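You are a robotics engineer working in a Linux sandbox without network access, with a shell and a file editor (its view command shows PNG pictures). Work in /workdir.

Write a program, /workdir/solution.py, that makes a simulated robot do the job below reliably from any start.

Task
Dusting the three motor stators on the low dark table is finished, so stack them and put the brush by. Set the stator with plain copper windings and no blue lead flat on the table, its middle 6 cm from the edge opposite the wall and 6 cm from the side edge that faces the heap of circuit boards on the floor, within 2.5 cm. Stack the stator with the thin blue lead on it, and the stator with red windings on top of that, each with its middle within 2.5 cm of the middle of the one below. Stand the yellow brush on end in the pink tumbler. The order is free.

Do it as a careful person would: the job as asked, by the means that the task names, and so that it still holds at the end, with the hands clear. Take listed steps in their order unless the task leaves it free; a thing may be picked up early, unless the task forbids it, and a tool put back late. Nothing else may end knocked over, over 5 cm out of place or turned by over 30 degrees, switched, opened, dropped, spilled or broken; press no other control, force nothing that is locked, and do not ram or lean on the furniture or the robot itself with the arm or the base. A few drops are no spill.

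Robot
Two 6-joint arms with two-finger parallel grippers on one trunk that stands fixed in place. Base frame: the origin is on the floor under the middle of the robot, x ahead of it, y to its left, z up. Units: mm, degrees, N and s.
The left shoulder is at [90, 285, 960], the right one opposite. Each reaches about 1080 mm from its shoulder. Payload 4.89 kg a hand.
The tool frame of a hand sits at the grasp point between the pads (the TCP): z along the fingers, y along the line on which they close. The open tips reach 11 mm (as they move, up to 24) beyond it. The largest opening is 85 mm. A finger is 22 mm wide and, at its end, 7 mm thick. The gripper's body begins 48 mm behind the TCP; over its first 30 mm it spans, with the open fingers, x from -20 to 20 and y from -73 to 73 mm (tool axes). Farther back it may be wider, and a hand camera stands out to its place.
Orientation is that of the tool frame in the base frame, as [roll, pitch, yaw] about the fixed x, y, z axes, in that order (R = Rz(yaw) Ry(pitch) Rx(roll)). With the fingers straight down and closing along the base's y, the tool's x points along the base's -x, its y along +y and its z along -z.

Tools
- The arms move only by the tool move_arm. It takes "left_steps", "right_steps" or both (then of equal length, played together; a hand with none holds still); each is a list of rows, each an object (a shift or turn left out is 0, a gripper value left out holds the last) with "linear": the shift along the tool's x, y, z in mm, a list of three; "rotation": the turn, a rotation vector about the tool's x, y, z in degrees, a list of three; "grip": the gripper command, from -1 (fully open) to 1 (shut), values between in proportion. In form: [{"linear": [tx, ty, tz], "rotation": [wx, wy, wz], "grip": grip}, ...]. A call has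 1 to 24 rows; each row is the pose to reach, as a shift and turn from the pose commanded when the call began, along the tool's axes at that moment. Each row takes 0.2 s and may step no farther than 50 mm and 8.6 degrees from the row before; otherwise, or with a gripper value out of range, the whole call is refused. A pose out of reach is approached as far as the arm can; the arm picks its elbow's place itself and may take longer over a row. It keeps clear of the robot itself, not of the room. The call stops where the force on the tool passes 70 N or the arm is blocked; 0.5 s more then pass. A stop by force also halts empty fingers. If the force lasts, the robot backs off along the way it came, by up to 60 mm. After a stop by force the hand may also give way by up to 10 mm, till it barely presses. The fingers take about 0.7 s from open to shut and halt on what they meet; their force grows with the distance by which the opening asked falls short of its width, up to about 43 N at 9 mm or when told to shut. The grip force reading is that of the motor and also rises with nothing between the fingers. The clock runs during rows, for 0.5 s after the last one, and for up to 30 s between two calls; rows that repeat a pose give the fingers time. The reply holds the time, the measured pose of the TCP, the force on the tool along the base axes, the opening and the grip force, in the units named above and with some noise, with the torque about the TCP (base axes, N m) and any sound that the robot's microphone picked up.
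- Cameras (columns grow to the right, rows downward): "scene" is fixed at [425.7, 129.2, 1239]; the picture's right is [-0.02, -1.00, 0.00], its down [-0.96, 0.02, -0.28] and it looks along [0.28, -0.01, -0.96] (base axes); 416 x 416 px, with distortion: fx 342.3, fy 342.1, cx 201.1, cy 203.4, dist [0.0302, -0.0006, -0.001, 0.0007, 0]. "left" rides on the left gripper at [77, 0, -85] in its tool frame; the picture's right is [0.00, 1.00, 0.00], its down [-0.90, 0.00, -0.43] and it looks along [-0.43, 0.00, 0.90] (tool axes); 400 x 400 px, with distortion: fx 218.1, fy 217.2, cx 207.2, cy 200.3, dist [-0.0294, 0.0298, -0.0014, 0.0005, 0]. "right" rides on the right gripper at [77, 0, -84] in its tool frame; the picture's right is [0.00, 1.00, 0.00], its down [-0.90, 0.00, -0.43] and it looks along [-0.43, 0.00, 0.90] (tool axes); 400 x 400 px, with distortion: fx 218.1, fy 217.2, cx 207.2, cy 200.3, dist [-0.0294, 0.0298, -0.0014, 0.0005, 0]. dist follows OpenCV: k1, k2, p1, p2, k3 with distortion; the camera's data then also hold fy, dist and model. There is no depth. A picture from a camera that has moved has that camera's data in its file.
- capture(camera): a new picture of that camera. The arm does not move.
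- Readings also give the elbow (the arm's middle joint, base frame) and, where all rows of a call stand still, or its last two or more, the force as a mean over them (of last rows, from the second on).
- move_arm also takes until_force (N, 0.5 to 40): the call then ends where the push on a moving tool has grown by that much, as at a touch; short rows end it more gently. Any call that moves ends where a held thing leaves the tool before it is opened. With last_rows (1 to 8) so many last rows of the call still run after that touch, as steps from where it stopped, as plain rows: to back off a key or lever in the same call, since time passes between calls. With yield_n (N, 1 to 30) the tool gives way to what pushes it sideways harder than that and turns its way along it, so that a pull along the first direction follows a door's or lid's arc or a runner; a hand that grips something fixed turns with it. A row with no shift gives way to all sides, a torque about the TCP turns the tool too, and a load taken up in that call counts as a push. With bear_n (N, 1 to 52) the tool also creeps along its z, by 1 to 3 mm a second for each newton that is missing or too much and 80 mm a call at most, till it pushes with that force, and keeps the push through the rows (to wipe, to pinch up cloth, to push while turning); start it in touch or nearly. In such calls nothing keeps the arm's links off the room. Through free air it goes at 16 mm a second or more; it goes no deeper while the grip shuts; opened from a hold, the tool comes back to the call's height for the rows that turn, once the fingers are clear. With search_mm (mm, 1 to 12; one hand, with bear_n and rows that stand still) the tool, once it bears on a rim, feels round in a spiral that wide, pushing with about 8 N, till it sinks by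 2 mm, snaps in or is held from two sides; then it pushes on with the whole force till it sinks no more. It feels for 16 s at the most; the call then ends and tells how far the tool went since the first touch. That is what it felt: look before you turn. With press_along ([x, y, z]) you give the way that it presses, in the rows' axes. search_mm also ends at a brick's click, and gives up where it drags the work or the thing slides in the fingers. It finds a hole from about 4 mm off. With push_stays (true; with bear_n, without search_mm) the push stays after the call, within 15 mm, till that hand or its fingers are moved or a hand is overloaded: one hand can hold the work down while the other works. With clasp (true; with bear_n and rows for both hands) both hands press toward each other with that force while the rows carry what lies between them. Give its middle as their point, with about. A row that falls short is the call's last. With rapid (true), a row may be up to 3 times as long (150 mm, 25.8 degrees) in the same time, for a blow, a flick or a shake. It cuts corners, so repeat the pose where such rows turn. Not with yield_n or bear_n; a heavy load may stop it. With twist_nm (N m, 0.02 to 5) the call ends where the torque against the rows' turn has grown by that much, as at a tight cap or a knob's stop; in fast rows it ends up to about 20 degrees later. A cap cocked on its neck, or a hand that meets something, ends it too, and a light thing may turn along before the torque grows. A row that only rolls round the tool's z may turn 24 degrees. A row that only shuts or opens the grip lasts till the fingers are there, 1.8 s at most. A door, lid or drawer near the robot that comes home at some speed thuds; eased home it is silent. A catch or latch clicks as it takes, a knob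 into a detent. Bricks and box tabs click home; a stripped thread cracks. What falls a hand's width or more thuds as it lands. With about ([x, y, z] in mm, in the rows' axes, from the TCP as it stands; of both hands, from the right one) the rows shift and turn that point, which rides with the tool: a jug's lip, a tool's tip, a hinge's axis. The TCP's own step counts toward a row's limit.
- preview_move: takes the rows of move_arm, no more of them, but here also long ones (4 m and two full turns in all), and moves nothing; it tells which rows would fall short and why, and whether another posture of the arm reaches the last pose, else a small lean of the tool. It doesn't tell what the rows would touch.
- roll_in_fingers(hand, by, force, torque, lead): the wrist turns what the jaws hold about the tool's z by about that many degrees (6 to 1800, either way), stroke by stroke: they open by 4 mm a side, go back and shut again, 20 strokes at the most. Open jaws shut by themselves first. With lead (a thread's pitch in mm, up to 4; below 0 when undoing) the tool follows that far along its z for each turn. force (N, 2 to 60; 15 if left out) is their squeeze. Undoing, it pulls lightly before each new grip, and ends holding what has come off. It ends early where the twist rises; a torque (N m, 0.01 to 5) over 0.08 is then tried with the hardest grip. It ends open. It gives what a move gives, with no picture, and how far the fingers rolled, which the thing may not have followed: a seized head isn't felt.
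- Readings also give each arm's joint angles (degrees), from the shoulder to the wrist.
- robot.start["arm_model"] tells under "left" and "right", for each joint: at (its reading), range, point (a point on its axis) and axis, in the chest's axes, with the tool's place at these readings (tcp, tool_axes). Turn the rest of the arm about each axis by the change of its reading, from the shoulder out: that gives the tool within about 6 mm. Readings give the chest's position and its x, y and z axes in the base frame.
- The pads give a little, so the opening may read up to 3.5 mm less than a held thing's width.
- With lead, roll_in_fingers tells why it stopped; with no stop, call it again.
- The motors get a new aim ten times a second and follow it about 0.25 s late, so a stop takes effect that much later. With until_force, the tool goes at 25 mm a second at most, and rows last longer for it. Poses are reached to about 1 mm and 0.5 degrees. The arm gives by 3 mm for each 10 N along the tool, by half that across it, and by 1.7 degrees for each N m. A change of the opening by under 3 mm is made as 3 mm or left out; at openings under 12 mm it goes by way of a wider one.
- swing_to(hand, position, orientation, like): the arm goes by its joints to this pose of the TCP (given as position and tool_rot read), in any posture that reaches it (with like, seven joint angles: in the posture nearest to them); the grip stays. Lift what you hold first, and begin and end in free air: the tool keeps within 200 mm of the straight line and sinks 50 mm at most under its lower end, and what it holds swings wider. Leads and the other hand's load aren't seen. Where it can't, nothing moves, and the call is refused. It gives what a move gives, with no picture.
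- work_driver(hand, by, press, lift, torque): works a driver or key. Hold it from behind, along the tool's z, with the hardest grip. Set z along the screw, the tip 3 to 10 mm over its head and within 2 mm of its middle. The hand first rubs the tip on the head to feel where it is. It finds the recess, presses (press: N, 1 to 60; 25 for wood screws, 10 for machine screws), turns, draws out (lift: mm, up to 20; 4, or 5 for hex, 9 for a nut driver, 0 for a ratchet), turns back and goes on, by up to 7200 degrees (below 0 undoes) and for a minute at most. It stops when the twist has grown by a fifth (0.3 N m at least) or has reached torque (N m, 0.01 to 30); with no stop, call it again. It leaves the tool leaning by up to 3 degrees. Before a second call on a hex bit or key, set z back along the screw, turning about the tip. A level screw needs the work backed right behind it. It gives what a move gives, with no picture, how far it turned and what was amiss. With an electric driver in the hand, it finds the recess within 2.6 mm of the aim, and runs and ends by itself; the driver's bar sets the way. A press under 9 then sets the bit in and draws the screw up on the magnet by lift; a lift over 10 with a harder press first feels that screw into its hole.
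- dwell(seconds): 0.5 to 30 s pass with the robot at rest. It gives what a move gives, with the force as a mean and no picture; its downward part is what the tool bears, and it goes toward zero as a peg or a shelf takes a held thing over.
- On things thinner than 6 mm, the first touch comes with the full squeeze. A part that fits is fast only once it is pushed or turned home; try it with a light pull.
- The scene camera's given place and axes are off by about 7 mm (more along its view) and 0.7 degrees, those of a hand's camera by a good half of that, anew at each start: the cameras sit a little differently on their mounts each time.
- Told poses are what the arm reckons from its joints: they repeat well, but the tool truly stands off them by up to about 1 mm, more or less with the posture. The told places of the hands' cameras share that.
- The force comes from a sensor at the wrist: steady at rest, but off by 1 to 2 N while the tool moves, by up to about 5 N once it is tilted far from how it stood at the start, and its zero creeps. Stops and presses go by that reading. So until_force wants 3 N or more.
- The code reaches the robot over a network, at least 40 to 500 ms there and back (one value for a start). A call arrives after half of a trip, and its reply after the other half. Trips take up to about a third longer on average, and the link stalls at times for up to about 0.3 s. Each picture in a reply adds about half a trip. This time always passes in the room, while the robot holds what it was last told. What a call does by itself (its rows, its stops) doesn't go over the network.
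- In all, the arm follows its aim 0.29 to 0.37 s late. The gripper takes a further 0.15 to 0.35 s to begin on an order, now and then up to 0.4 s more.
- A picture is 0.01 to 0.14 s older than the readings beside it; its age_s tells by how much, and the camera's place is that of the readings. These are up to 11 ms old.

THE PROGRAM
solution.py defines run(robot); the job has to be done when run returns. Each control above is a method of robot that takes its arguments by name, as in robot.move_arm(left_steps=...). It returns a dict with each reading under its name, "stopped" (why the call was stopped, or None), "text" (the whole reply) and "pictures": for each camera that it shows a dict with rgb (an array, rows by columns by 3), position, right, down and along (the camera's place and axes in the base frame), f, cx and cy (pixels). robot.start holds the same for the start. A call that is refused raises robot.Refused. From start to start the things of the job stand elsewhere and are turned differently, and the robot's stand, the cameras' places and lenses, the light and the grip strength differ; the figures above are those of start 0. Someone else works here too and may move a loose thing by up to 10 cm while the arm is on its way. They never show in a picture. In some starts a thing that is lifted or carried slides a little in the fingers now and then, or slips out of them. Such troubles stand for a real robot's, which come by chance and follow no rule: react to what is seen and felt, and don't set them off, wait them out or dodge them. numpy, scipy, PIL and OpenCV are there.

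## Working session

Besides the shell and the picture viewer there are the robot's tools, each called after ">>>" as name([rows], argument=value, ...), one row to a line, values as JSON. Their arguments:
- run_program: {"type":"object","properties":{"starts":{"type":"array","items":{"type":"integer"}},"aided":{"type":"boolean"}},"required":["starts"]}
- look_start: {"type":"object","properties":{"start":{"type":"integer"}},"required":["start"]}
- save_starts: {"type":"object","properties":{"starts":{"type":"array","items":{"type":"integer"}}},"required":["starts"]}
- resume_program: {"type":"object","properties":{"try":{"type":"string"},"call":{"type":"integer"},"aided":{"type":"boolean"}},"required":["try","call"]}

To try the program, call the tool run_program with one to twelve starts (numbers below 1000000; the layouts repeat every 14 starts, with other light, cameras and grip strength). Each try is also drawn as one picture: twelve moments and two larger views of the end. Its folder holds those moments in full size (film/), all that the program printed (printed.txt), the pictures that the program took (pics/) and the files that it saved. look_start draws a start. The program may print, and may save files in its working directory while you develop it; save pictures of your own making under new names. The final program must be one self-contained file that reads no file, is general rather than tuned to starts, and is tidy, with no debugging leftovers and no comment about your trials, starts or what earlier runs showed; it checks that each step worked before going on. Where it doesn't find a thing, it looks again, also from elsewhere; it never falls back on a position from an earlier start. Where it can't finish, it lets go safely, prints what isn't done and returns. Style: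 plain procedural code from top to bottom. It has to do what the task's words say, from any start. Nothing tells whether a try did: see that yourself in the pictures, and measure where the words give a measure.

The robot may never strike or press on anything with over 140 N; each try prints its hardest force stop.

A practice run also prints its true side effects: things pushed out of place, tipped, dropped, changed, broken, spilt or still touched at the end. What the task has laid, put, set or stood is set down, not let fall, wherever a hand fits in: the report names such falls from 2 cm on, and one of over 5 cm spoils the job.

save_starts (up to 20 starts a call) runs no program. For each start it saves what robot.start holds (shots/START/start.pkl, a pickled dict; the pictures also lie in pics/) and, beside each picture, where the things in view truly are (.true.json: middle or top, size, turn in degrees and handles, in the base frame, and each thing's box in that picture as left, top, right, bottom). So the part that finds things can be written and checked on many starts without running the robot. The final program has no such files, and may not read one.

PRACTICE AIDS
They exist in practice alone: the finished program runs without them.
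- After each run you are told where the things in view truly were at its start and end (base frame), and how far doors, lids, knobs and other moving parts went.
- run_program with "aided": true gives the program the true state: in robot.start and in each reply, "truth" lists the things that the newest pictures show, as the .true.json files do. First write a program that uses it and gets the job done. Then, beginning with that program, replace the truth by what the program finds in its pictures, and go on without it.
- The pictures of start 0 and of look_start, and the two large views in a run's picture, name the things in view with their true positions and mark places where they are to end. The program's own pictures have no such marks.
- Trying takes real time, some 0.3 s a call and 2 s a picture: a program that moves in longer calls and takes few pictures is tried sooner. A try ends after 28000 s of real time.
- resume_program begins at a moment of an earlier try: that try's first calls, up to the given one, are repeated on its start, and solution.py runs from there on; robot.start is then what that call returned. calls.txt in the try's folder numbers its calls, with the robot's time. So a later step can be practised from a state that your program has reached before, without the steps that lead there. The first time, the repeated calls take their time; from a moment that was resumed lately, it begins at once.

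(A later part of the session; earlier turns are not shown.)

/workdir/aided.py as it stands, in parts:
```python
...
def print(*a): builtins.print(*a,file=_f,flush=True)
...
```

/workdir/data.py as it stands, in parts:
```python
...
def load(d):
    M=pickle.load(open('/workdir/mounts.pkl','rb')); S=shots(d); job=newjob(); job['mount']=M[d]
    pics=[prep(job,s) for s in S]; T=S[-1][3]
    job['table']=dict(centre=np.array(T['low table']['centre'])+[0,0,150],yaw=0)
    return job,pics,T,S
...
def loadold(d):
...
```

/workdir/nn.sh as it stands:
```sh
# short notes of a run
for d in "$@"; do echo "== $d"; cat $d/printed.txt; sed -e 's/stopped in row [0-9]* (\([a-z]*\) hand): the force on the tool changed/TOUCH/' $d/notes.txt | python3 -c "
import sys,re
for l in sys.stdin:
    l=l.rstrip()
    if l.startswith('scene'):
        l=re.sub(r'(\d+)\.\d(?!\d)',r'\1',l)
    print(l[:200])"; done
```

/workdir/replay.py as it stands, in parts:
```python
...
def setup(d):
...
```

>>> run_program(starts=[3,4,5,6,7,9,10,11,12], aided=true)

```text
start 3: the program ran to its end; ended at 350 s after 178 calls; force stops 0; side effects: none; picture: runs/012_start3/film.png
truly, at the start (base frame, mm): copper stator middle [619.0, -70.0, 326.0], turned 93.0 degrees; low table middle [732.0, 90.0, 150.0], turned -90.0 degrees; stator with a blue lead middle [760.0, -66.0, 324.0], turned -2.0 degrees; red stator middle [725.0, 171.0, 319.0], turned -128.0 degrees; yellow brush middle [544.0, 83.0, 305.0], turned 12.0 degrees; pink tumbler middle [870.0, -70.0, 349.0], turned -90.0 degrees; small red screwdriver middle [724.0, 258.0, 306.0], turned 8.0 degrees; adapter cord middle [928.0, -116.0, 391.0]; plastic lever middle [668.0, 238.0, 303.0], turned 7.0 degrees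; yellow screwdriver middle [788.0, 178.0, 309.0], turned -45.0 degrees; brown screwdriver middle [716.0, 111.0, 313.0], turned -32.0 degrees; remote control middle [814.0, 190.0, 311.0], turned -49.0 degrees; small dark blue capacitor middle [648.0, 127.0, 305.0], turned -20.0 degrees; pale blue box capacitor middle [633.0, 131.0, 302.0], turned -38.0 degrees
truly, at the end (base frame, mm): copper stator middle [589.0, -52.0, 326.0], turned 92.0 degrees; low table middle [732.0, 90.0, 150.0], turned -90.0 degrees; stator with a blue lead middle [599.0, -41.0, 373.0], turned 43.0 degrees; red stator middle [586.0, -51.0, 413.0], turned -128.0 degrees; yellow brush middle [889.0, -62.0, 383.0], turned -166.0 degrees; pink tumbler middle [870.0, -70.0, 349.0], turned -90.0 degrees

start 4: the program ran to its end; ended at 343 s after 176 calls; force stops 0; side effects: none; picture: runs/012_start4/film.png
truly, at the start (base frame, mm): copper stator middle [633.0, 17.0, 326.0], turned 105.0 degrees; low table middle [732.0, 140.0, 150.0], turned -90.0 degrees; stator with a blue lead middle [737.0, 1.0, 324.0], turned -98.0 degrees; red stator middle [725.0, 221.0, 319.0], turned -128.0 degrees; yellow brush middle [544.0, 133.0, 305.0], turned 12.0 degrees; pink tumbler middle [870.0, -20.0, 349.0], turned -90.0 degrees; brown screwdriver middle [716.0, 161.0, 313.0], turned -32.0 degrees; plastic lever middle [668.0, 288.0, 303.0], turned 7.0 degrees; white capacitor middle [608.0, 182.0, 303.0], turned -82.0 degrees; pale blue box capacitor middle [633.0, 181.0, 302.0], turned -38.0 degrees; small red screwdriver middle [724.0, 308.0, 306.0], turned 8.0 degrees; ceramic resistor middle [657.0, 168.0, 302.0], turned 2.0 degrees; yellow screwdriver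 middle [788.0, 228.0, 309.0], turned -45.0 degrees; beige plastic scrap middle [678.0, 156.0, 304.0], turned -70.0 degrees; remote control middle [814.0, 240.0, 311.0], turned -49.0 degrees; white plastic scrap middle [562.0, 41.0, 301.0], turned -80.0 degrees
truly, at the end (base frame, mm): copper stator middle [592.0, -2.0, 326.0], turned 104.0 degrees; low table middle [732.0, 140.0, 150.0], turned -90.0 degrees; stator with a blue lead middle [583.0, -10.0, 373.0], turned -128.0 degrees; red stator middle [593.0, 2.0, 413.0], turned -128.0 degrees; yellow brush middle [887.0, -30.0, 383.0], turned 147.0 degrees; pink tumbler middle [870.0, -20.0, 349.0], turned -90.0 degrees; plastic lever middle [668.0, 288.0, 303.0], turned 7.0 degrees; small red screwdriver middle [724.0, 308.0, 306.0], turned 8.0 degrees

start 5: the program ran to its end; ended at 377 s after 174 calls; force stops 0; side effects: none; picture: runs/012_start5/film.png
truly, at the start (base frame, mm): copper stator middle [567.0, -17.0, 326.0], turned 151.0 degrees; low table middle [682.0, 140.0, 150.0], turned -90.0 degrees; stator with a blue lead middle [687.0, 1.0, 324.0], turned -98.0 degrees; red stator middle [675.0, 221.0, 319.0], turned -128.0 degrees; yellow brush middle [494.0, 133.0, 305.0], turned 12.0 degrees; pink tumbler middle [820.0, -20.0, 349.0], turned -90.0 degrees; plastic lever middle [618.0, 288.0, 303.0], turned 7.0 degrees; brown screwdriver middle [666.0, 161.0, 313.0], turned -32.0 degrees; small red screwdriver middle [674.0, 308.0, 306.0], turned 8.0 degrees; yellow screwdriver middle [738.0, 228.0, 309.0], turned -45.0 degrees; small dark blue capacitor middle [598.0, 177.0, 305.0], turned -20.0 degrees; white capacitor middle [558.0, 182.0, 303.0],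 turned -82.0 degrees; pale blue box capacitor middle [583.0, 181.0, 302.0], turned -38.0 degrees; small dark blue capacitor middle [575.0, 173.0, 303.0], turned -15.0 degrees; small black capacitor middle [577.0, 165.0, 303.0], turned 7.0 degrees; ceramic resistor middle [607.0, 168.0, 302.0], turned 2.0 degrees
truly, at the end (base frame, mm): copper stator middle [543.0, -2.0, 326.0], turned 150.0 degrees; low table middle [682.0, 140.0, 150.0], turned -90.0 degrees; stator with a blue lead middle [532.0, -11.0, 373.0], turned -128.0 degrees; red stator middle [543.0, 0.0, 413.0], turned -128.0 degrees; yellow brush middle [839.0, -26.0, 382.0], turned 160.0 degrees; pink tumbler middle [820.0, -20.0, 349.0], turned -90.0 degrees; plastic lever middle [618.0, 288.0, 303.0], turned 7.0 degrees; small red screwdriver middle [674.0, 308.0, 306.0], turned 8.0 degrees; yellow screwdriver middle [738.0, 228.0, 309.0], turned -45.0 degrees; brown screwdriver middle [666.0, 161.0, 313.0], turned -32.0 degrees

start 6: the program ran to its end; ended at 308 s after 177 calls; force stops 0; side effects: none; picture: runs/012_start6/film.png
truly, at the start (base frame, mm): copper stator middle [621.0, -24.0, 326.0], turned -171.0 degrees; low table middle [732.0, 140.0, 150.0], turned -90.0 degrees; stator with a blue lead middle [737.0, 1.0, 324.0], turned -98.0 degrees; red stator middle [725.0, 221.0, 319.0], turned -128.0 degrees; yellow brush middle [544.0, 133.0, 305.0], turned 12.0 degrees; pink tumbler middle [889.0, -20.0, 349.0], turned 69.0 degrees; small red screwdriver middle [724.0, 308.0, 306.0], turned 8.0 degrees; yellow screwdriver middle [788.0, 228.0, 309.0], turned -45.0 degrees; plastic lever middle [668.0, 288.0, 303.0], turned 7.0 degrees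; remote control middle [814.0, 240.0, 311.0], turned -49.0 degrees; brown screwdriver middle [716.0, 161.0, 313.0], turned -32.0 degrees; adapter cord middle [928.0, -66.0, 391.0]; small dark blue capacitor middle [648.0, 177.0, 305.0], turned -20.0 degrees; small black capacitor middle [605.0, 197.0, 303.0], turned -80.0 degrees; pale blue box capacitor middle [633.0, 181.0, 302.0], turned -38.0 degrees; white plastic scrap middle [562.0, 41.0, 301.0], turned -80.0 degrees
truly, at the end (base frame, mm): copper stator middle [594.0, 0.0, 326.0], turned -172.0 degrees; low table middle [732.0, 140.0, 150.0], turned -90.0 degrees; stator with a blue lead middle [583.0, -13.0, 372.0], turned -128.0 degrees; red stator middle [592.0, -3.0, 413.0], turned -128.0 degrees; yellow brush middle [907.0, -30.0, 383.0], turned 147.0 degrees; pink tumbler middle [889.0, -20.0, 349.0], turned 69.0 degrees; plastic lever middle [668.0, 288.0, 303.0], turned 7.0 degrees; small red screwdriver middle [724.0, 308.0, 306.0], turned 8.0 degrees

start 7: the program ran to its end; ended at 372 s after 203 calls; force stops 0; side effects: none; picture: runs/012_start7/film.png
truly, at the start (base frame, mm): copper stator middle [570.0, 29.0, 326.0], turned -171.0 degrees; low table middle [682.0, 140.0, 150.0], turned -90.0 degrees; stator with a blue lead middle [687.0, 1.0, 324.0], turned -98.0 degrees; red stator middle [675.0, 221.0, 319.0], turned -128.0 degrees; yellow brush middle [494.0, 133.0, 305.0], turned 12.0 degrees; pink tumbler middle [776.0, -26.0, 349.0], turned -163.0 degrees; adapter cord middle [878.0, -66.0, 391.0]; yellow screwdriver middle [738.0, 228.0, 309.0], turned -45.0 degrees; small red screwdriver middle [674.0, 308.0, 306.0], turned 8.0 degrees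; remote control middle [764.0, 240.0, 311.0], turned -49.0 degrees; plastic lever middle [618.0, 288.0, 303.0], turned 7.0 degrees; brown screwdriver middle [666.0, 161.0, 313.0], turned -32.0 degrees; pump cover middle [783.0, 143.0, 311.0], turned -75.0 degrees; small dark blue capacitor middle [598.0, 177.0, 305.0], turned -20.0 degrees; beige plastic scrap middle [628.0, 156.0, 304.0], turned -70.0 degrees; ceramic resistor middle [607.0, 168.0, 302.0], turned 2.0 degrees
truly, at the end (base frame, mm): copper stator middle [544.0, -3.0, 326.0], turned -170.0 degrees; low table middle [682.0, 140.0, 150.0], turned -90.0 degrees; stator with a blue lead middle [537.0, -12.0, 372.0], turned -126.0 degrees; red stator middle [548.0, -3.0, 412.0], turned -128.0 degrees; yellow brush middle [796.0, -33.0, 384.0], turned 158.0 degrees; pink tumbler middle [776.0, -26.0, 349.0], turned -163.0 degrees; plastic lever middle [618.0, 288.0, 303.0], turned 7.0 degrees; small red screwdriver middle [674.0, 308.0, 306.0], turned 8.0 degrees; yellow screwdriver middle [738.0, 228.0, 309.0], turned -45.0 degrees; brown screwdriver middle [666.0, 161.0, 313.0], turned -32.0 degrees

start 9: the program ran to its end; ended at 433 s after 239 calls; force stops 2, the hardest at 70 N; side effects: none; picture: runs/012_start9/film.png
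truly, at the start (base frame, mm): copper stator middle [538.0, 19.0, 326.0], turned -78.0 degrees; low table middle [682.0, 190.0, 150.0], turned -90.0 degrees; stator with a blue lead middle [687.0, 51.0, 324.0], turned -98.0 degrees; red stator middle [675.0, 271.0, 319.0], turned -128.0 degrees; yellow brush middle [494.0, 183.0, 305.0], turned 12.0 degrees; pink tumbler middle [820.0, 30.0, 349.0], turned -90.0 degrees; adapter cord middle [878.0, -16.0, 391.0]; brown screwdriver middle [666.0, 211.0, 313.0], turned -32.0 degrees; plastic lever middle [618.0, 338.0, 303.0], turned 7.0 degrees; white capacitor middle [558.0, 232.0, 303.0], turned -82.0 degrees; pale blue box capacitor middle [583.0, 231.0, 302.0], turned -38.0 degrees; small red screwdriver middle [674.0, 358.0, 306.0], turned 8.0 degrees; ceramic resistor middle [607.0, 218.0, 302.0], turned 2.0 degrees; yellow screwdriver middle [738.0, 278.0, 309.0], turned -45.0 degrees; beige plastic scrap middle [628.0, 206.0, 304.0], turned -70.0 degrees; remote control middle [764.0, 290.0, 311.0], turned -49.0 degrees
truly, at the end (base frame, mm): copper stator middle [540.0, 54.0, 326.0], turned -78.0 degrees; low table middle [682.0, 190.0, 150.0], turned -90.0 degrees; stator with a blue lead middle [530.0, 45.0, 373.0], turned -143.0 degrees; red stator middle [543.0, 52.0, 413.0], turned -128.0 degrees; yellow brush middle [841.0, 29.0, 383.0], turned 168.0 degrees; pink tumbler middle [820.0, 30.0, 349.0], turned -90.0 degrees; plastic lever middle [618.0, 338.0, 303.0], turned 7.0 degrees; small red screwdriver middle [674.0, 358.0, 306.0], turned 8.0 degrees; brown screwdriver middle [666.0, 211.0, 313.0], turned -32.0 degrees; yellow screwdriver middle [738.0, 278.0, 309.0], turned -45.0 degrees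; white capacitor middle [558.0, 232.0, 303.0], turned -82.0 degrees; pale blue box capacitor middle [583.0, 231.0, 302.0], turned -38.0 degrees; ceramic resistor middle [607.0, 218.0, 302.0], turned 2.0 degrees

start 10: the program ran to its end; ended at 302 s after 179 calls; force stops 0; side effects: none; picture: runs/012_start10/film.png
truly, at the start (base frame, mm): copper stator middle [634.0, 4.0, 326.0], turned 5.0 degrees; low table middle [732.0, 140.0, 150.0], turned -90.0 degrees; stator with a blue lead middle [737.0, 1.0, 324.0], turned -98.0 degrees; red stator middle [725.0, 221.0, 319.0], turned -128.0 degrees; yellow brush middle [544.0, 133.0, 305.0], turned 12.0 degrees; pink tumbler middle [870.0, -20.0, 349.0], turned -90.0 degrees; yellow screwdriver middle [788.0, 228.0, 309.0], turned -45.0 degrees; small red screwdriver middle [724.0, 308.0, 306.0], turned 8.0 degrees; plastic lever middle [668.0, 288.0, 303.0], turned 7.0 degrees; brown screwdriver middle [716.0, 161.0, 313.0], turned -32.0 degrees; small dark blue capacitor middle [648.0, 177.0, 305.0], turned -20.0 degrees; pale blue box capacitor middle [633.0, 181.0, 302.0], turned -38.0 degrees; ceramic resistor middle [657.0, 168.0, 302.0], turned 2.0 degrees; remote control middle [814.0, 240.0, 311.0], turned -49.0 degrees; small dark blue capacitor middle [625.0, 173.0, 303.0], turned -15.0 degrees; white capacitor middle [608.0, 182.0, 303.0], turned -82.0 degrees
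truly, at the end (base frame, mm): copper stator middle [588.0, -1.0, 326.0], turned 5.0 degrees; low table middle [732.0, 140.0, 150.0], turned -90.0 degrees; stator with a blue lead middle [580.0, -12.0, 373.0], turned -128.0 degrees; red stator middle [590.0, -2.0, 413.0], turned -128.0 degrees; yellow brush middle [887.0, -29.0, 382.0], turned 147.0 degrees; pink tumbler middle [870.0, -20.0, 349.0], turned -90.0 degrees; plastic lever middle [668.0, 288.0, 303.0], turned 7.0 degrees; small red screwdriver middle [724.0, 308.0, 306.0], turned 8.0 degrees

start 11: the program ran to its end; ended at 353 s after 201 calls; force stops 0; side effects: none; picture: runs/012_start11/film.png
truly, at the start (base frame, mm): copper stator middle [635.0, -10.0, 326.0], turned 140.0 degrees; low table middle [732.0, 140.0, 150.0], turned -90.0 degrees; stator with a blue lead middle [737.0, 1.0, 324.0], turned -98.0 degrees; red stator middle [725.0, 221.0, 319.0], turned -128.0 degrees; yellow brush middle [544.0, 133.0, 305.0], turned 12.0 degrees; pink tumbler middle [852.0, -20.0, 349.0], turned 170.0 degrees; plastic lever middle [668.0, 288.0, 303.0], turned 7.0 degrees; small red screwdriver middle [724.0, 308.0, 306.0], turned 8.0 degrees; yellow screwdriver middle [788.0, 228.0, 309.0], turned -45.0 degrees; brown screwdriver middle [716.0, 161.0, 313.0], turned -32.0 degrees; small dark blue capacitor middle [648.0, 177.0, 305.0], turned -20.0 degrees; white capacitor middle [608.0, 182.0, 303.0], turned -82.0 degrees; pale blue box capacitor middle [633.0, 181.0, 302.0], turned -38.0 degrees; small dark blue capacitor middle [625.0, 173.0, 303.0], turned -15.0 degrees; ceramic resistor middle [657.0, 168.0, 302.0], turned 2.0 degrees; small black capacitor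 middle [627.0, 165.0, 303.0], turned 7.0 degrees
truly, at the end (base frame, mm): copper stator middle [596.0, 1.0, 326.0], turned 140.0 degrees; low table middle [732.0, 140.0, 150.0], turned -90.0 degrees; stator with a blue lead middle [586.0, -8.0, 373.0], turned -128.0 degrees; red stator middle [595.0, 3.0, 413.0], turned -128.0 degrees; yellow brush middle [869.0, -30.0, 382.0], turned 161.0 degrees; pink tumbler middle [852.0, -20.0, 349.0], turned 170.0 degrees; plastic lever middle [668.0, 288.0, 303.0], turned 7.0 degrees; small red screwdriver middle [724.0, 308.0, 306.0], turned 8.0 degrees

start 12: the program ran to its end; ended at 399 s after 206 calls; force stops 0; side effects: none; picture: runs/012_start12/film.png
truly, at the start (base frame, mm): copper stator middle [589.0, 75.0, 326.0], turned -107.0 degrees; low table middle [681.0, 140.0, 150.0], turned -90.0 degrees; stator with a blue lead middle [687.0, 1.0, 324.0], turned -98.0 degrees; red stator middle [675.0, 221.0, 319.0], turned -128.0 degrees; yellow brush middle [494.0, 133.0, 305.0], turned 12.0 degrees; pink tumbler middle [815.0, -10.0, 349.0], turned -89.0 degrees; small red screwdriver middle [674.0, 308.0, 306.0], turned 8.0 degrees; yellow screwdriver middle [738.0, 228.0, 309.0], turned -45.0 degrees; plastic lever middle [618.0, 289.0, 303.0], turned 7.0 degrees; adapter cord middle [878.0, -66.0, 391.0]; brown screwdriver middle [666.0, 161.0, 313.0], turned -32.0 degrees; remote control middle [764.0, 240.0, 311.0], turned -49.0 degrees; small dark blue capacitor middle [598.0, 177.0, 305.0], turned -20.0 degrees; pale blue box capacitor middle [583.0, 181.0, 302.0], turned -38.0 degrees; ceramic resistor middle [607.0, 168.0, 302.0], turned 2.0 degrees; white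 capacitor middle [558.0, 182.0, 303.0], turned -82.0 degrees
truly, at the end (base frame, mm): copper stator middle [543.0, 3.0, 326.0], turned -116.0 degrees; low table middle [682.0, 141.0, 150.0], turned -90.0 degrees; stator with a blue lead middle [533.0, -9.0, 372.0], turned -128.0 degrees; red stator middle [543.0, 1.0, 413.0], turned -128.0 degrees; yellow brush middle [834.0, -16.0, 383.0], turned 158.0 degrees; pink tumbler middle [815.0, -10.0, 349.0], turned -89.0 degrees; plastic lever middle [618.0, 289.0, 303.0], turned 7.0 degrees; small red screwdriver middle [674.0, 308.0, 306.0], turned 8.0 degrees; yellow screwdriver middle [738.0, 228.0, 309.0], turned -45.0 degrees; brown screwdriver middle [666.0, 161.0, 313.0], turned -32.0 degrees
```

```bash
cd /workdir; sh nn.sh runs/012_start9 | grep -v '^slide\|^around'; python3 - <<'EOF'
import pickle
log=pickle.load(open('/workdir/runs/012_start9/log.pkl','rb'))
last=None
for i,(n,kw,r) in enumerate(log):
    if n=='move_arm':
        if r['stopped'] and 'as much as' not in r['stopped']:
            h=list(kw)[0].split('_')[0]
            print(i,r['t'],r['stopped'][:300]); print('  from',last[h+'_position'],last[h+'_tool_rot'],'to',r[h+'_position'],r[h+'_tool_rot'],r[h+'_contact_force'],r[h+'_ft_torque'],r[h+'_finger_gap'],len(kw[h+'_steps']),kw[h+'_steps'][-1],r[h+'_joint angles'],r[h+'_elbow']); print(r['text'][-400:])
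        last=r
EOF
```

```text
== runs/012_start9
scene [822 29 398] 0.73 0.00 [495 184 304 11 0] 0.81 ((red [679 272 332] 28 0.79 0.21 0.00) (copper [538 18 339] 30 0.69 0.06 0.03) (blue [692 66 338] 27 0.68 0.04 0.53))
brush plan left 24.1 [32.0 7.0 60.0] -17.2 8
brush hover [3.2 -0.6 -0.1] 0.86
upright [33.8 6.5 65.6] 0.63
over cup [35.5 5.9 77.2] 0.64 [1.0 3.0 0.0] 0.20 -17.2 14
over cup [37.1 7.5 79.9] 0.62 [1.0 0.0 0.0] 0.05 -32.2 14
over cup [37.0 9.0 74.9] 0.65 [17.0 16.0 0.0] 0.01 -16.9 14
over cup [36.7 9.6 71.6] 0.63 [2.0 -1.0 0.0] 0.12 -76.9 14
over cup [35.1 8.5 65.8] 0.68 [0.0 1.0 0.0] 0.14 -77.0 14
scene [822 29 398] 0.74 0.00 [494 185 305 10 0] 0.80 ((red [679 272 332] 28 0.80 0.21 0.00) (copper [538 18 340] 30 0.70 0.07 0.04) (blue [692 66 338] 27 0.68 0.03 0.47))
brush plan left 24.1 [32.0 7.0 60.0] -17.2 8
brush hover [1.8 -0.9 -0.2] 0.86
upright [32.8 6.6 65.9] 0.65
over cup [33.2 7.6 65.7] 0.71 [1.0 3.0 0.0] 0.20 -17.2 14
over cup [34.3 6.9 66.9] 0.66 [2.0 -1.0 0.0] 0.21 -16.9 14
in [835.1 29.0 430.1] [836.3 29.3 436.7] 423.5 TOUCH
scene [824 29 398] 0.67 1.00 [876 13 382 -21 6] 0.38 ((red [679 272 332] 28 0.80 0.21 0.00) (copper [538 18 339] 30 0.70 0.07 0.05) (blue [692 66 338] 27 0.68 0.03 0.43))
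inspect copper [540.6 19.2 347.5] 0.80 300.0 12 0.31
plan left 0.00 [540.6 19.2 332.0] [180.0 0.0 -168.0] 84 [544.0 51.0 377.0] 345.0 12.0
hover [-0.2 0.4 0.0]
down [544.0 51.0 332.0] [543.6 51.5 334.0] TOUCH
scene [822 29 398] 0.68 1.00 [880 12 389 -20 15] 0.43 ((red [679 272 332] 28 0.80 0.21 0.00) (copper [541 53 341] 30 0.72 0.06 0.00) (blue [692 66 338] 27 0.68 0.03 0.55))
inspect blue [692.2 65.8 339.6] 0.74 300.0 82 0.38
plan left 6.66 [692.2 65.8 332.0] [-180.0 0.0 -98.0] 78 [610.4 104.9 377.0] 345.0 37.0
hover [1.2 4.1 0.0]
below [1.4 0.1 0.0]
down [543.1 53.2 380.0] [543.1 53.4 380.7] TOUCH
scene [822 29 398] 0.68 1.00 [852 23 422 -21 69] 0.58 ((red [679 272 332] 28 0.79 0.21 0.00) (blue [543 53 384] 26 0.64 0.03 0.19))
inspect red [678.2 272.2 334.5] 0.84 300.0 52 0.52
plan left 3.87 [678.2 272.2 332.0] [-180.0 0.0 -128.0] 78 [596.2 121.3 377.0] 345.0 52.0
hover [-0.7 1.0 0.0]
below [0.6 0.5 0.0]
down [543.9 54.1 425.0] [543.7 53.8 427.2] TOUCH
scene [822 29 398] 0.68 1.00 [878 13 376 -20 0] 0.38 ((red [545 53 426] 28 0.72 0.21 0.00))
54 102.4 stopped in row 5 (left hand): the force on the tool passed its limit at 70 N (the readings are from after the stop); the commanded pose is now the measured one
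  from [821.8, 31.6, 545.9] [-179.9, 61.0, 103.0] to [851.9, 106.0, 560.3] [176.9, 58.3, 101.5] [-0.3, 0.2, -5.0] [-0.56, -0.19, -0.17] 16.5 5 {'linear': [24.32007954702375, 70.2272454463375, -89.1890585669614], 'rotation': [-0.16496491642101677, 3.3954073092735886, -0.041550306714538784]} [-1.5, 87.6, 0.0, 58.7, 167.5, 34.2, -66.9] [485.1, 424.1, 978.0]
.0, -500.0, 1299.0]
left joints allow a turn about the tool's z of: [100.0, -240.0]
chest position: [-0.1, 0.2, 960.0]
chest axes: [[1.0, 0.0002, 0.0001], [-0.0002, 1.0, -0.0001], [-0.0001, 0.0001, 1.0]]
stops so far: 1, the hardest at 70 N
stopped in row 5 (left hand): the force on the tool passed its limit at 70 N (the readings are from after the stop); the commanded pose is now the measured one
60 108.7 stopped in row 4 (left hand): the force on the tool passed its limit at 70 N (the readings are from after the stop); the commanded pose is now the measured one
  from [824.3, 28.8, 547.7] [180.0, 57.4, 103.0] to [849.1, 82.1, 558.7] [-179.8, 54.8, 103.4] [0.1, 0.8, -4.0] [-0.52, -0.16, -0.17] 16.5 5 {'linear': [29.43641854663243, 70.16651811320361, -86.46699366282317], 'rotation': [-0.01380057300632848, 5.6066689647344905, -0.009808765593062345]} [0.9, 86.6, 0.0, 57.9, 163.5, 37.5, -66.5] [483.9, 405.9, 985.1]
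ht_elbow: [303.0, -500.0, 1299.0]
left joints allow a turn about the tool's z of: [100.0, -240.0]
chest position: [-0.1, 0.0, 960.0]
chest axes: [[1.0, 0.0, 0.0], [0.0, 1.0, 0.0001], [0.0, -0.0001, 1.0]]
stops so far: 2, the hardest at 70 N
stopped in row 4 (left hand): the force on the tool passed its limit at 70 N (the readings are from after the stop); the commanded pose is now the measured one
```

```bash
cd /workdir; cat > t_s.py <<'EOF'
from replay import *
d=sys.argv[1]; a,b=int(sys.argv[2]),int(sys.argv[3])
job,pics=setup(d)
sel=[p for p in pics if a<=p['call']<=b]
ims=[]
for p in sel:
    t=p['T']['yellow brush']; P,R=p['tool']
    c=R.T@(np.array(t['centre'])-P)
    print(p['call'],P,Rotation.from_matrix(R).as_euler('xyz',degrees=True),'brush centre in tool',c,'angle %.0f'%np.degrees(np.arctan2(c[0],c[2]-7)),t['tilt'])
    im=cv2.resize(p['rgb'][...,::-1].copy(),(480,480)); cv2.putText(im,str(p['call']),(5,20),0,0.6,(0,255,255),2); ims.append(im)
ims=ims[:12]
while len(ims)%4: ims.append(ims[0]*0)
cv2.imwrite('v/s.png',np.vstack([np.hstack(ims[i:i+4]) for i in range(0,len(ims),4)]))
EOF
python3 t_s.py runs/012_start9 28 66
```

```text
31 [445.5 172.8 355.8] [179.7 -29.9  11.7] brush centre in tool [17.64 -0.51 68.74] angle 16 1
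37 [670.9 143.4 554.3] [-179.6   52.2  163.1] brush centre in tool [41.35  1.48 30.38] angle 61 82
39 [826.9  27.7 549.2] [179.7  51.7 162.6] brush centre in tool [42.33  0.51 30.63] angle 61 81
41 [826.1  26.9 546.8] [-179.4   63.   148.5] brush centre in tool [42.56  0.6  30.57] angle 61 93
43 [785.2 133.8 564.8] [179.5  65.9 147.5] brush centre in tool [41.94  0.95 30.65] angle 61 95
45 [711.3  16.5 565.5] [179.6  65.9 147.5] brush centre in tool [41.77  1.21 30.3 ] angle 61 95
47 [824.5  31.9 545.7] [-179.5   65.8  163.2] brush centre in tool [41.78  0.53 30.71] angle 60 95
49 [758.  125.3 566. ] [-179.7   60.8  163.4] brush centre in tool [41.53  0.63 30.22] angle 61 90
51 [717.6  -8.4 566.5] [179.8  61.1 163. ] brush centre in tool [41.9   0.23 30.66] angle 61 91
53 [821.8  31.6 545.9] [-179.9   61.   103. ] brush centre in tool [41.27 -0.26 30.54] angle 60 90
55 [851.9 106.  560.3] [176.9  58.3 101.5] brush centre in tool [40.75  0.33 31.72] angle 59 88
57 [734.2 102.3 567.2] [-179.9   57.6  103.1] brush centre in tool [41.41  0.08 30.3 ] angle 61 87
59 [824.3  28.8 547.7] [180.   57.4 103. ] brush centre in tool [41.48 -0.17 31.11] angle 60 87
61 [849.1  82.1 558.7] [-179.8   54.8  103.4] brush centre in tool [41.64 -0.25 30.66] angle 60 84
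63 [736.5  99.5 569.7] [179.6  51.6 102.3] brush centre in tool [41.49 -0.38 30.88] angle 60 81
```

View /workdir/v/s.png

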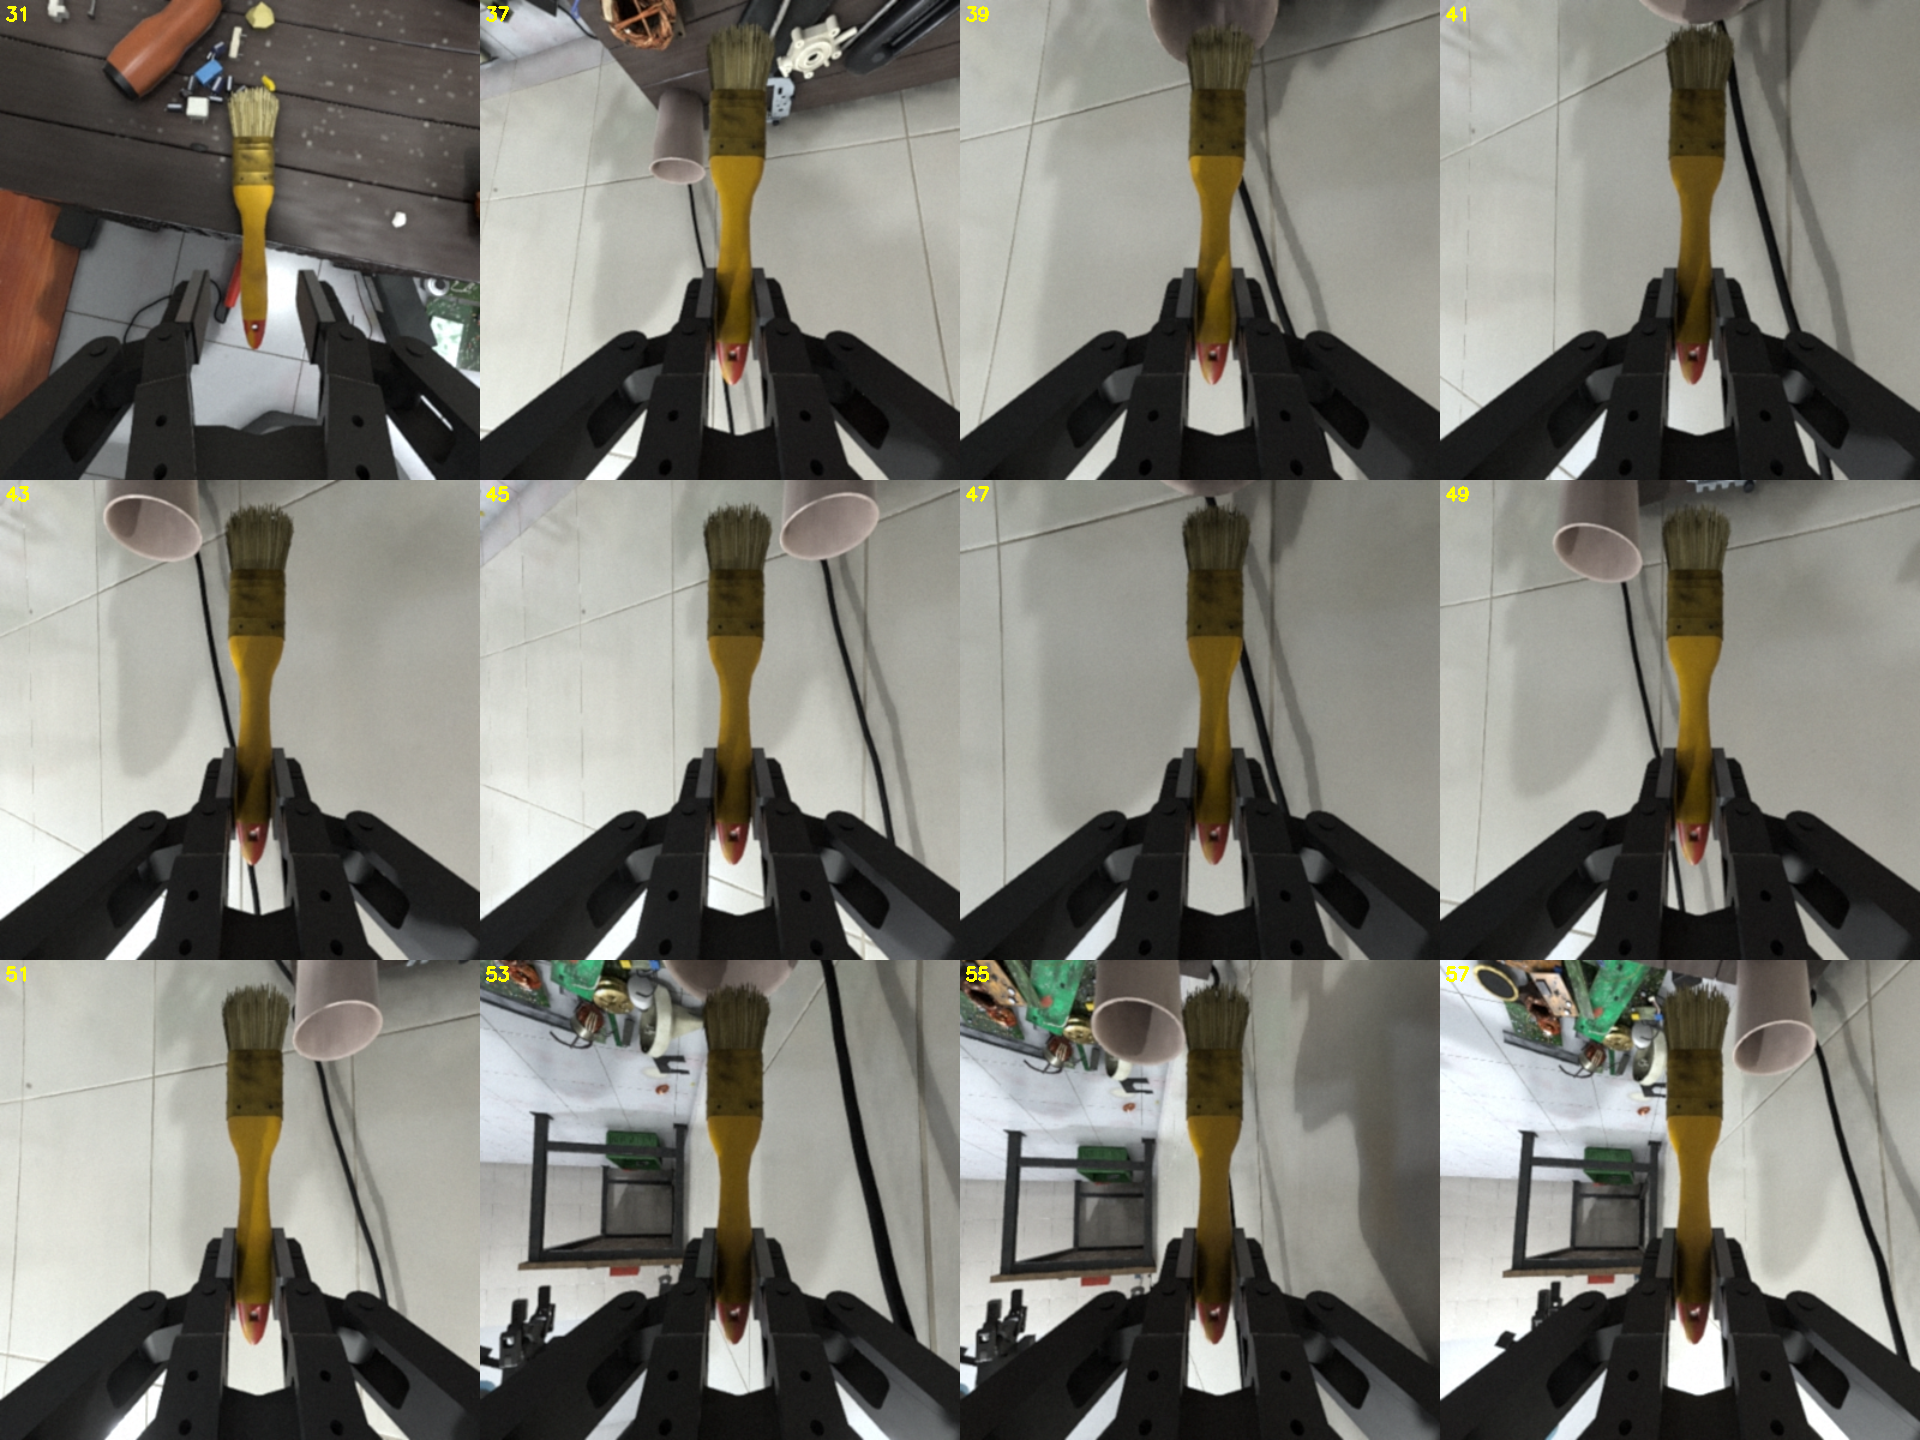

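```bash
cd /workdir; cat > c_held.py <<'EOF'
# collects pictures with the brush in the fingers, with its true pose in the tool frame
from replay import *
import data as D
out=[]
def add(name,p,T,gap):
    if not 12<gap<20 or p['camera']=='scene': return
    t=T['yellow brush']; P,R=p['tool']; c=R.T@(np.array(t['centre'])-P)
    if np.linalg.norm(c)>80: return
    tl=np.radians(t['tilt']); cands=[]
    # angle from the brush's tilt and the tool's pitch
    zt=np.degrees(np.arccos(-R[2,2])); back=-np.sign(R[2,0])
    a0=np.degrees(np.arctan2(c[0],c[2]-7))
    cands=[90-t['tilt']+back*zt,90+t['tilt']+back*zt,-90+t['tilt']+back*zt]
    a=min(cands,key=lambda v:abs(v-a0))
    s=80-c[0]/np.sin(np.radians(a)); dep=c[2]-(80-s)*np.cos(np.radians(a))
    out.append(dict(name=name,pic={k:v for k,v in p.items() if k not in('T','rd','truth')},true=np.array([s,dep,a]),a0=a0))
for d in sorted(glob.glob('runs/01[0-9]_*')):
    job,pics=setup(d)
    for p in pics: add(d[5:]+'/%d'%p['call'],p,p['T'],p['rd'][p['camera']+'_finger_gap'])
for d in D.OLD:
    try: job,pics,S=D.loadold(d)
    except Exception as e: print(d,e); continue
    for i,(p,s) in enumerate(zip(pics,S)):
        if s[0]!='scene': add(d[14:]+'/%d'%i,p,s[3],s[1][s[0]+'_finger_gap'])
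pickle.dump(out,open('held.pkl','wb')); print(len(out))
EOF
python3 c_held.py; cat > t_h2.py <<'EOF'
from replay import *
H=pickle.load(open('held.pkl','rb'))
seen=set(); ims=[]
for h in H:
    n=h['name'].split('/')[0]
    if n in seen or len(ims)>=24: continue
    seen.add(n); p=h['pic']
    f=lambda l:np.repeat(np.uint8(np.clip(p[l],0,1)*255)[...,None],3,2)
    im=np.hstack([p['rgb'][...,::-1][:,167:247],f('brush')[:,167:247],f('yellow')[:,167:247]]).copy()
    cv2.putText(im,n[:3]+n[9:]+' %.0f'%h['true'][2],(5,390),0,0.5,(0,255,255),1); ims.append(im)
while len(ims)%8: ims.append(ims[0]*0)
cv2.imwrite('v/s.png',np.vstack([np.hstack(ims[i:i+8]) for i in range(0,len(ims),8)]))
EOF
python3 t_h2.py
```

```text
175
```

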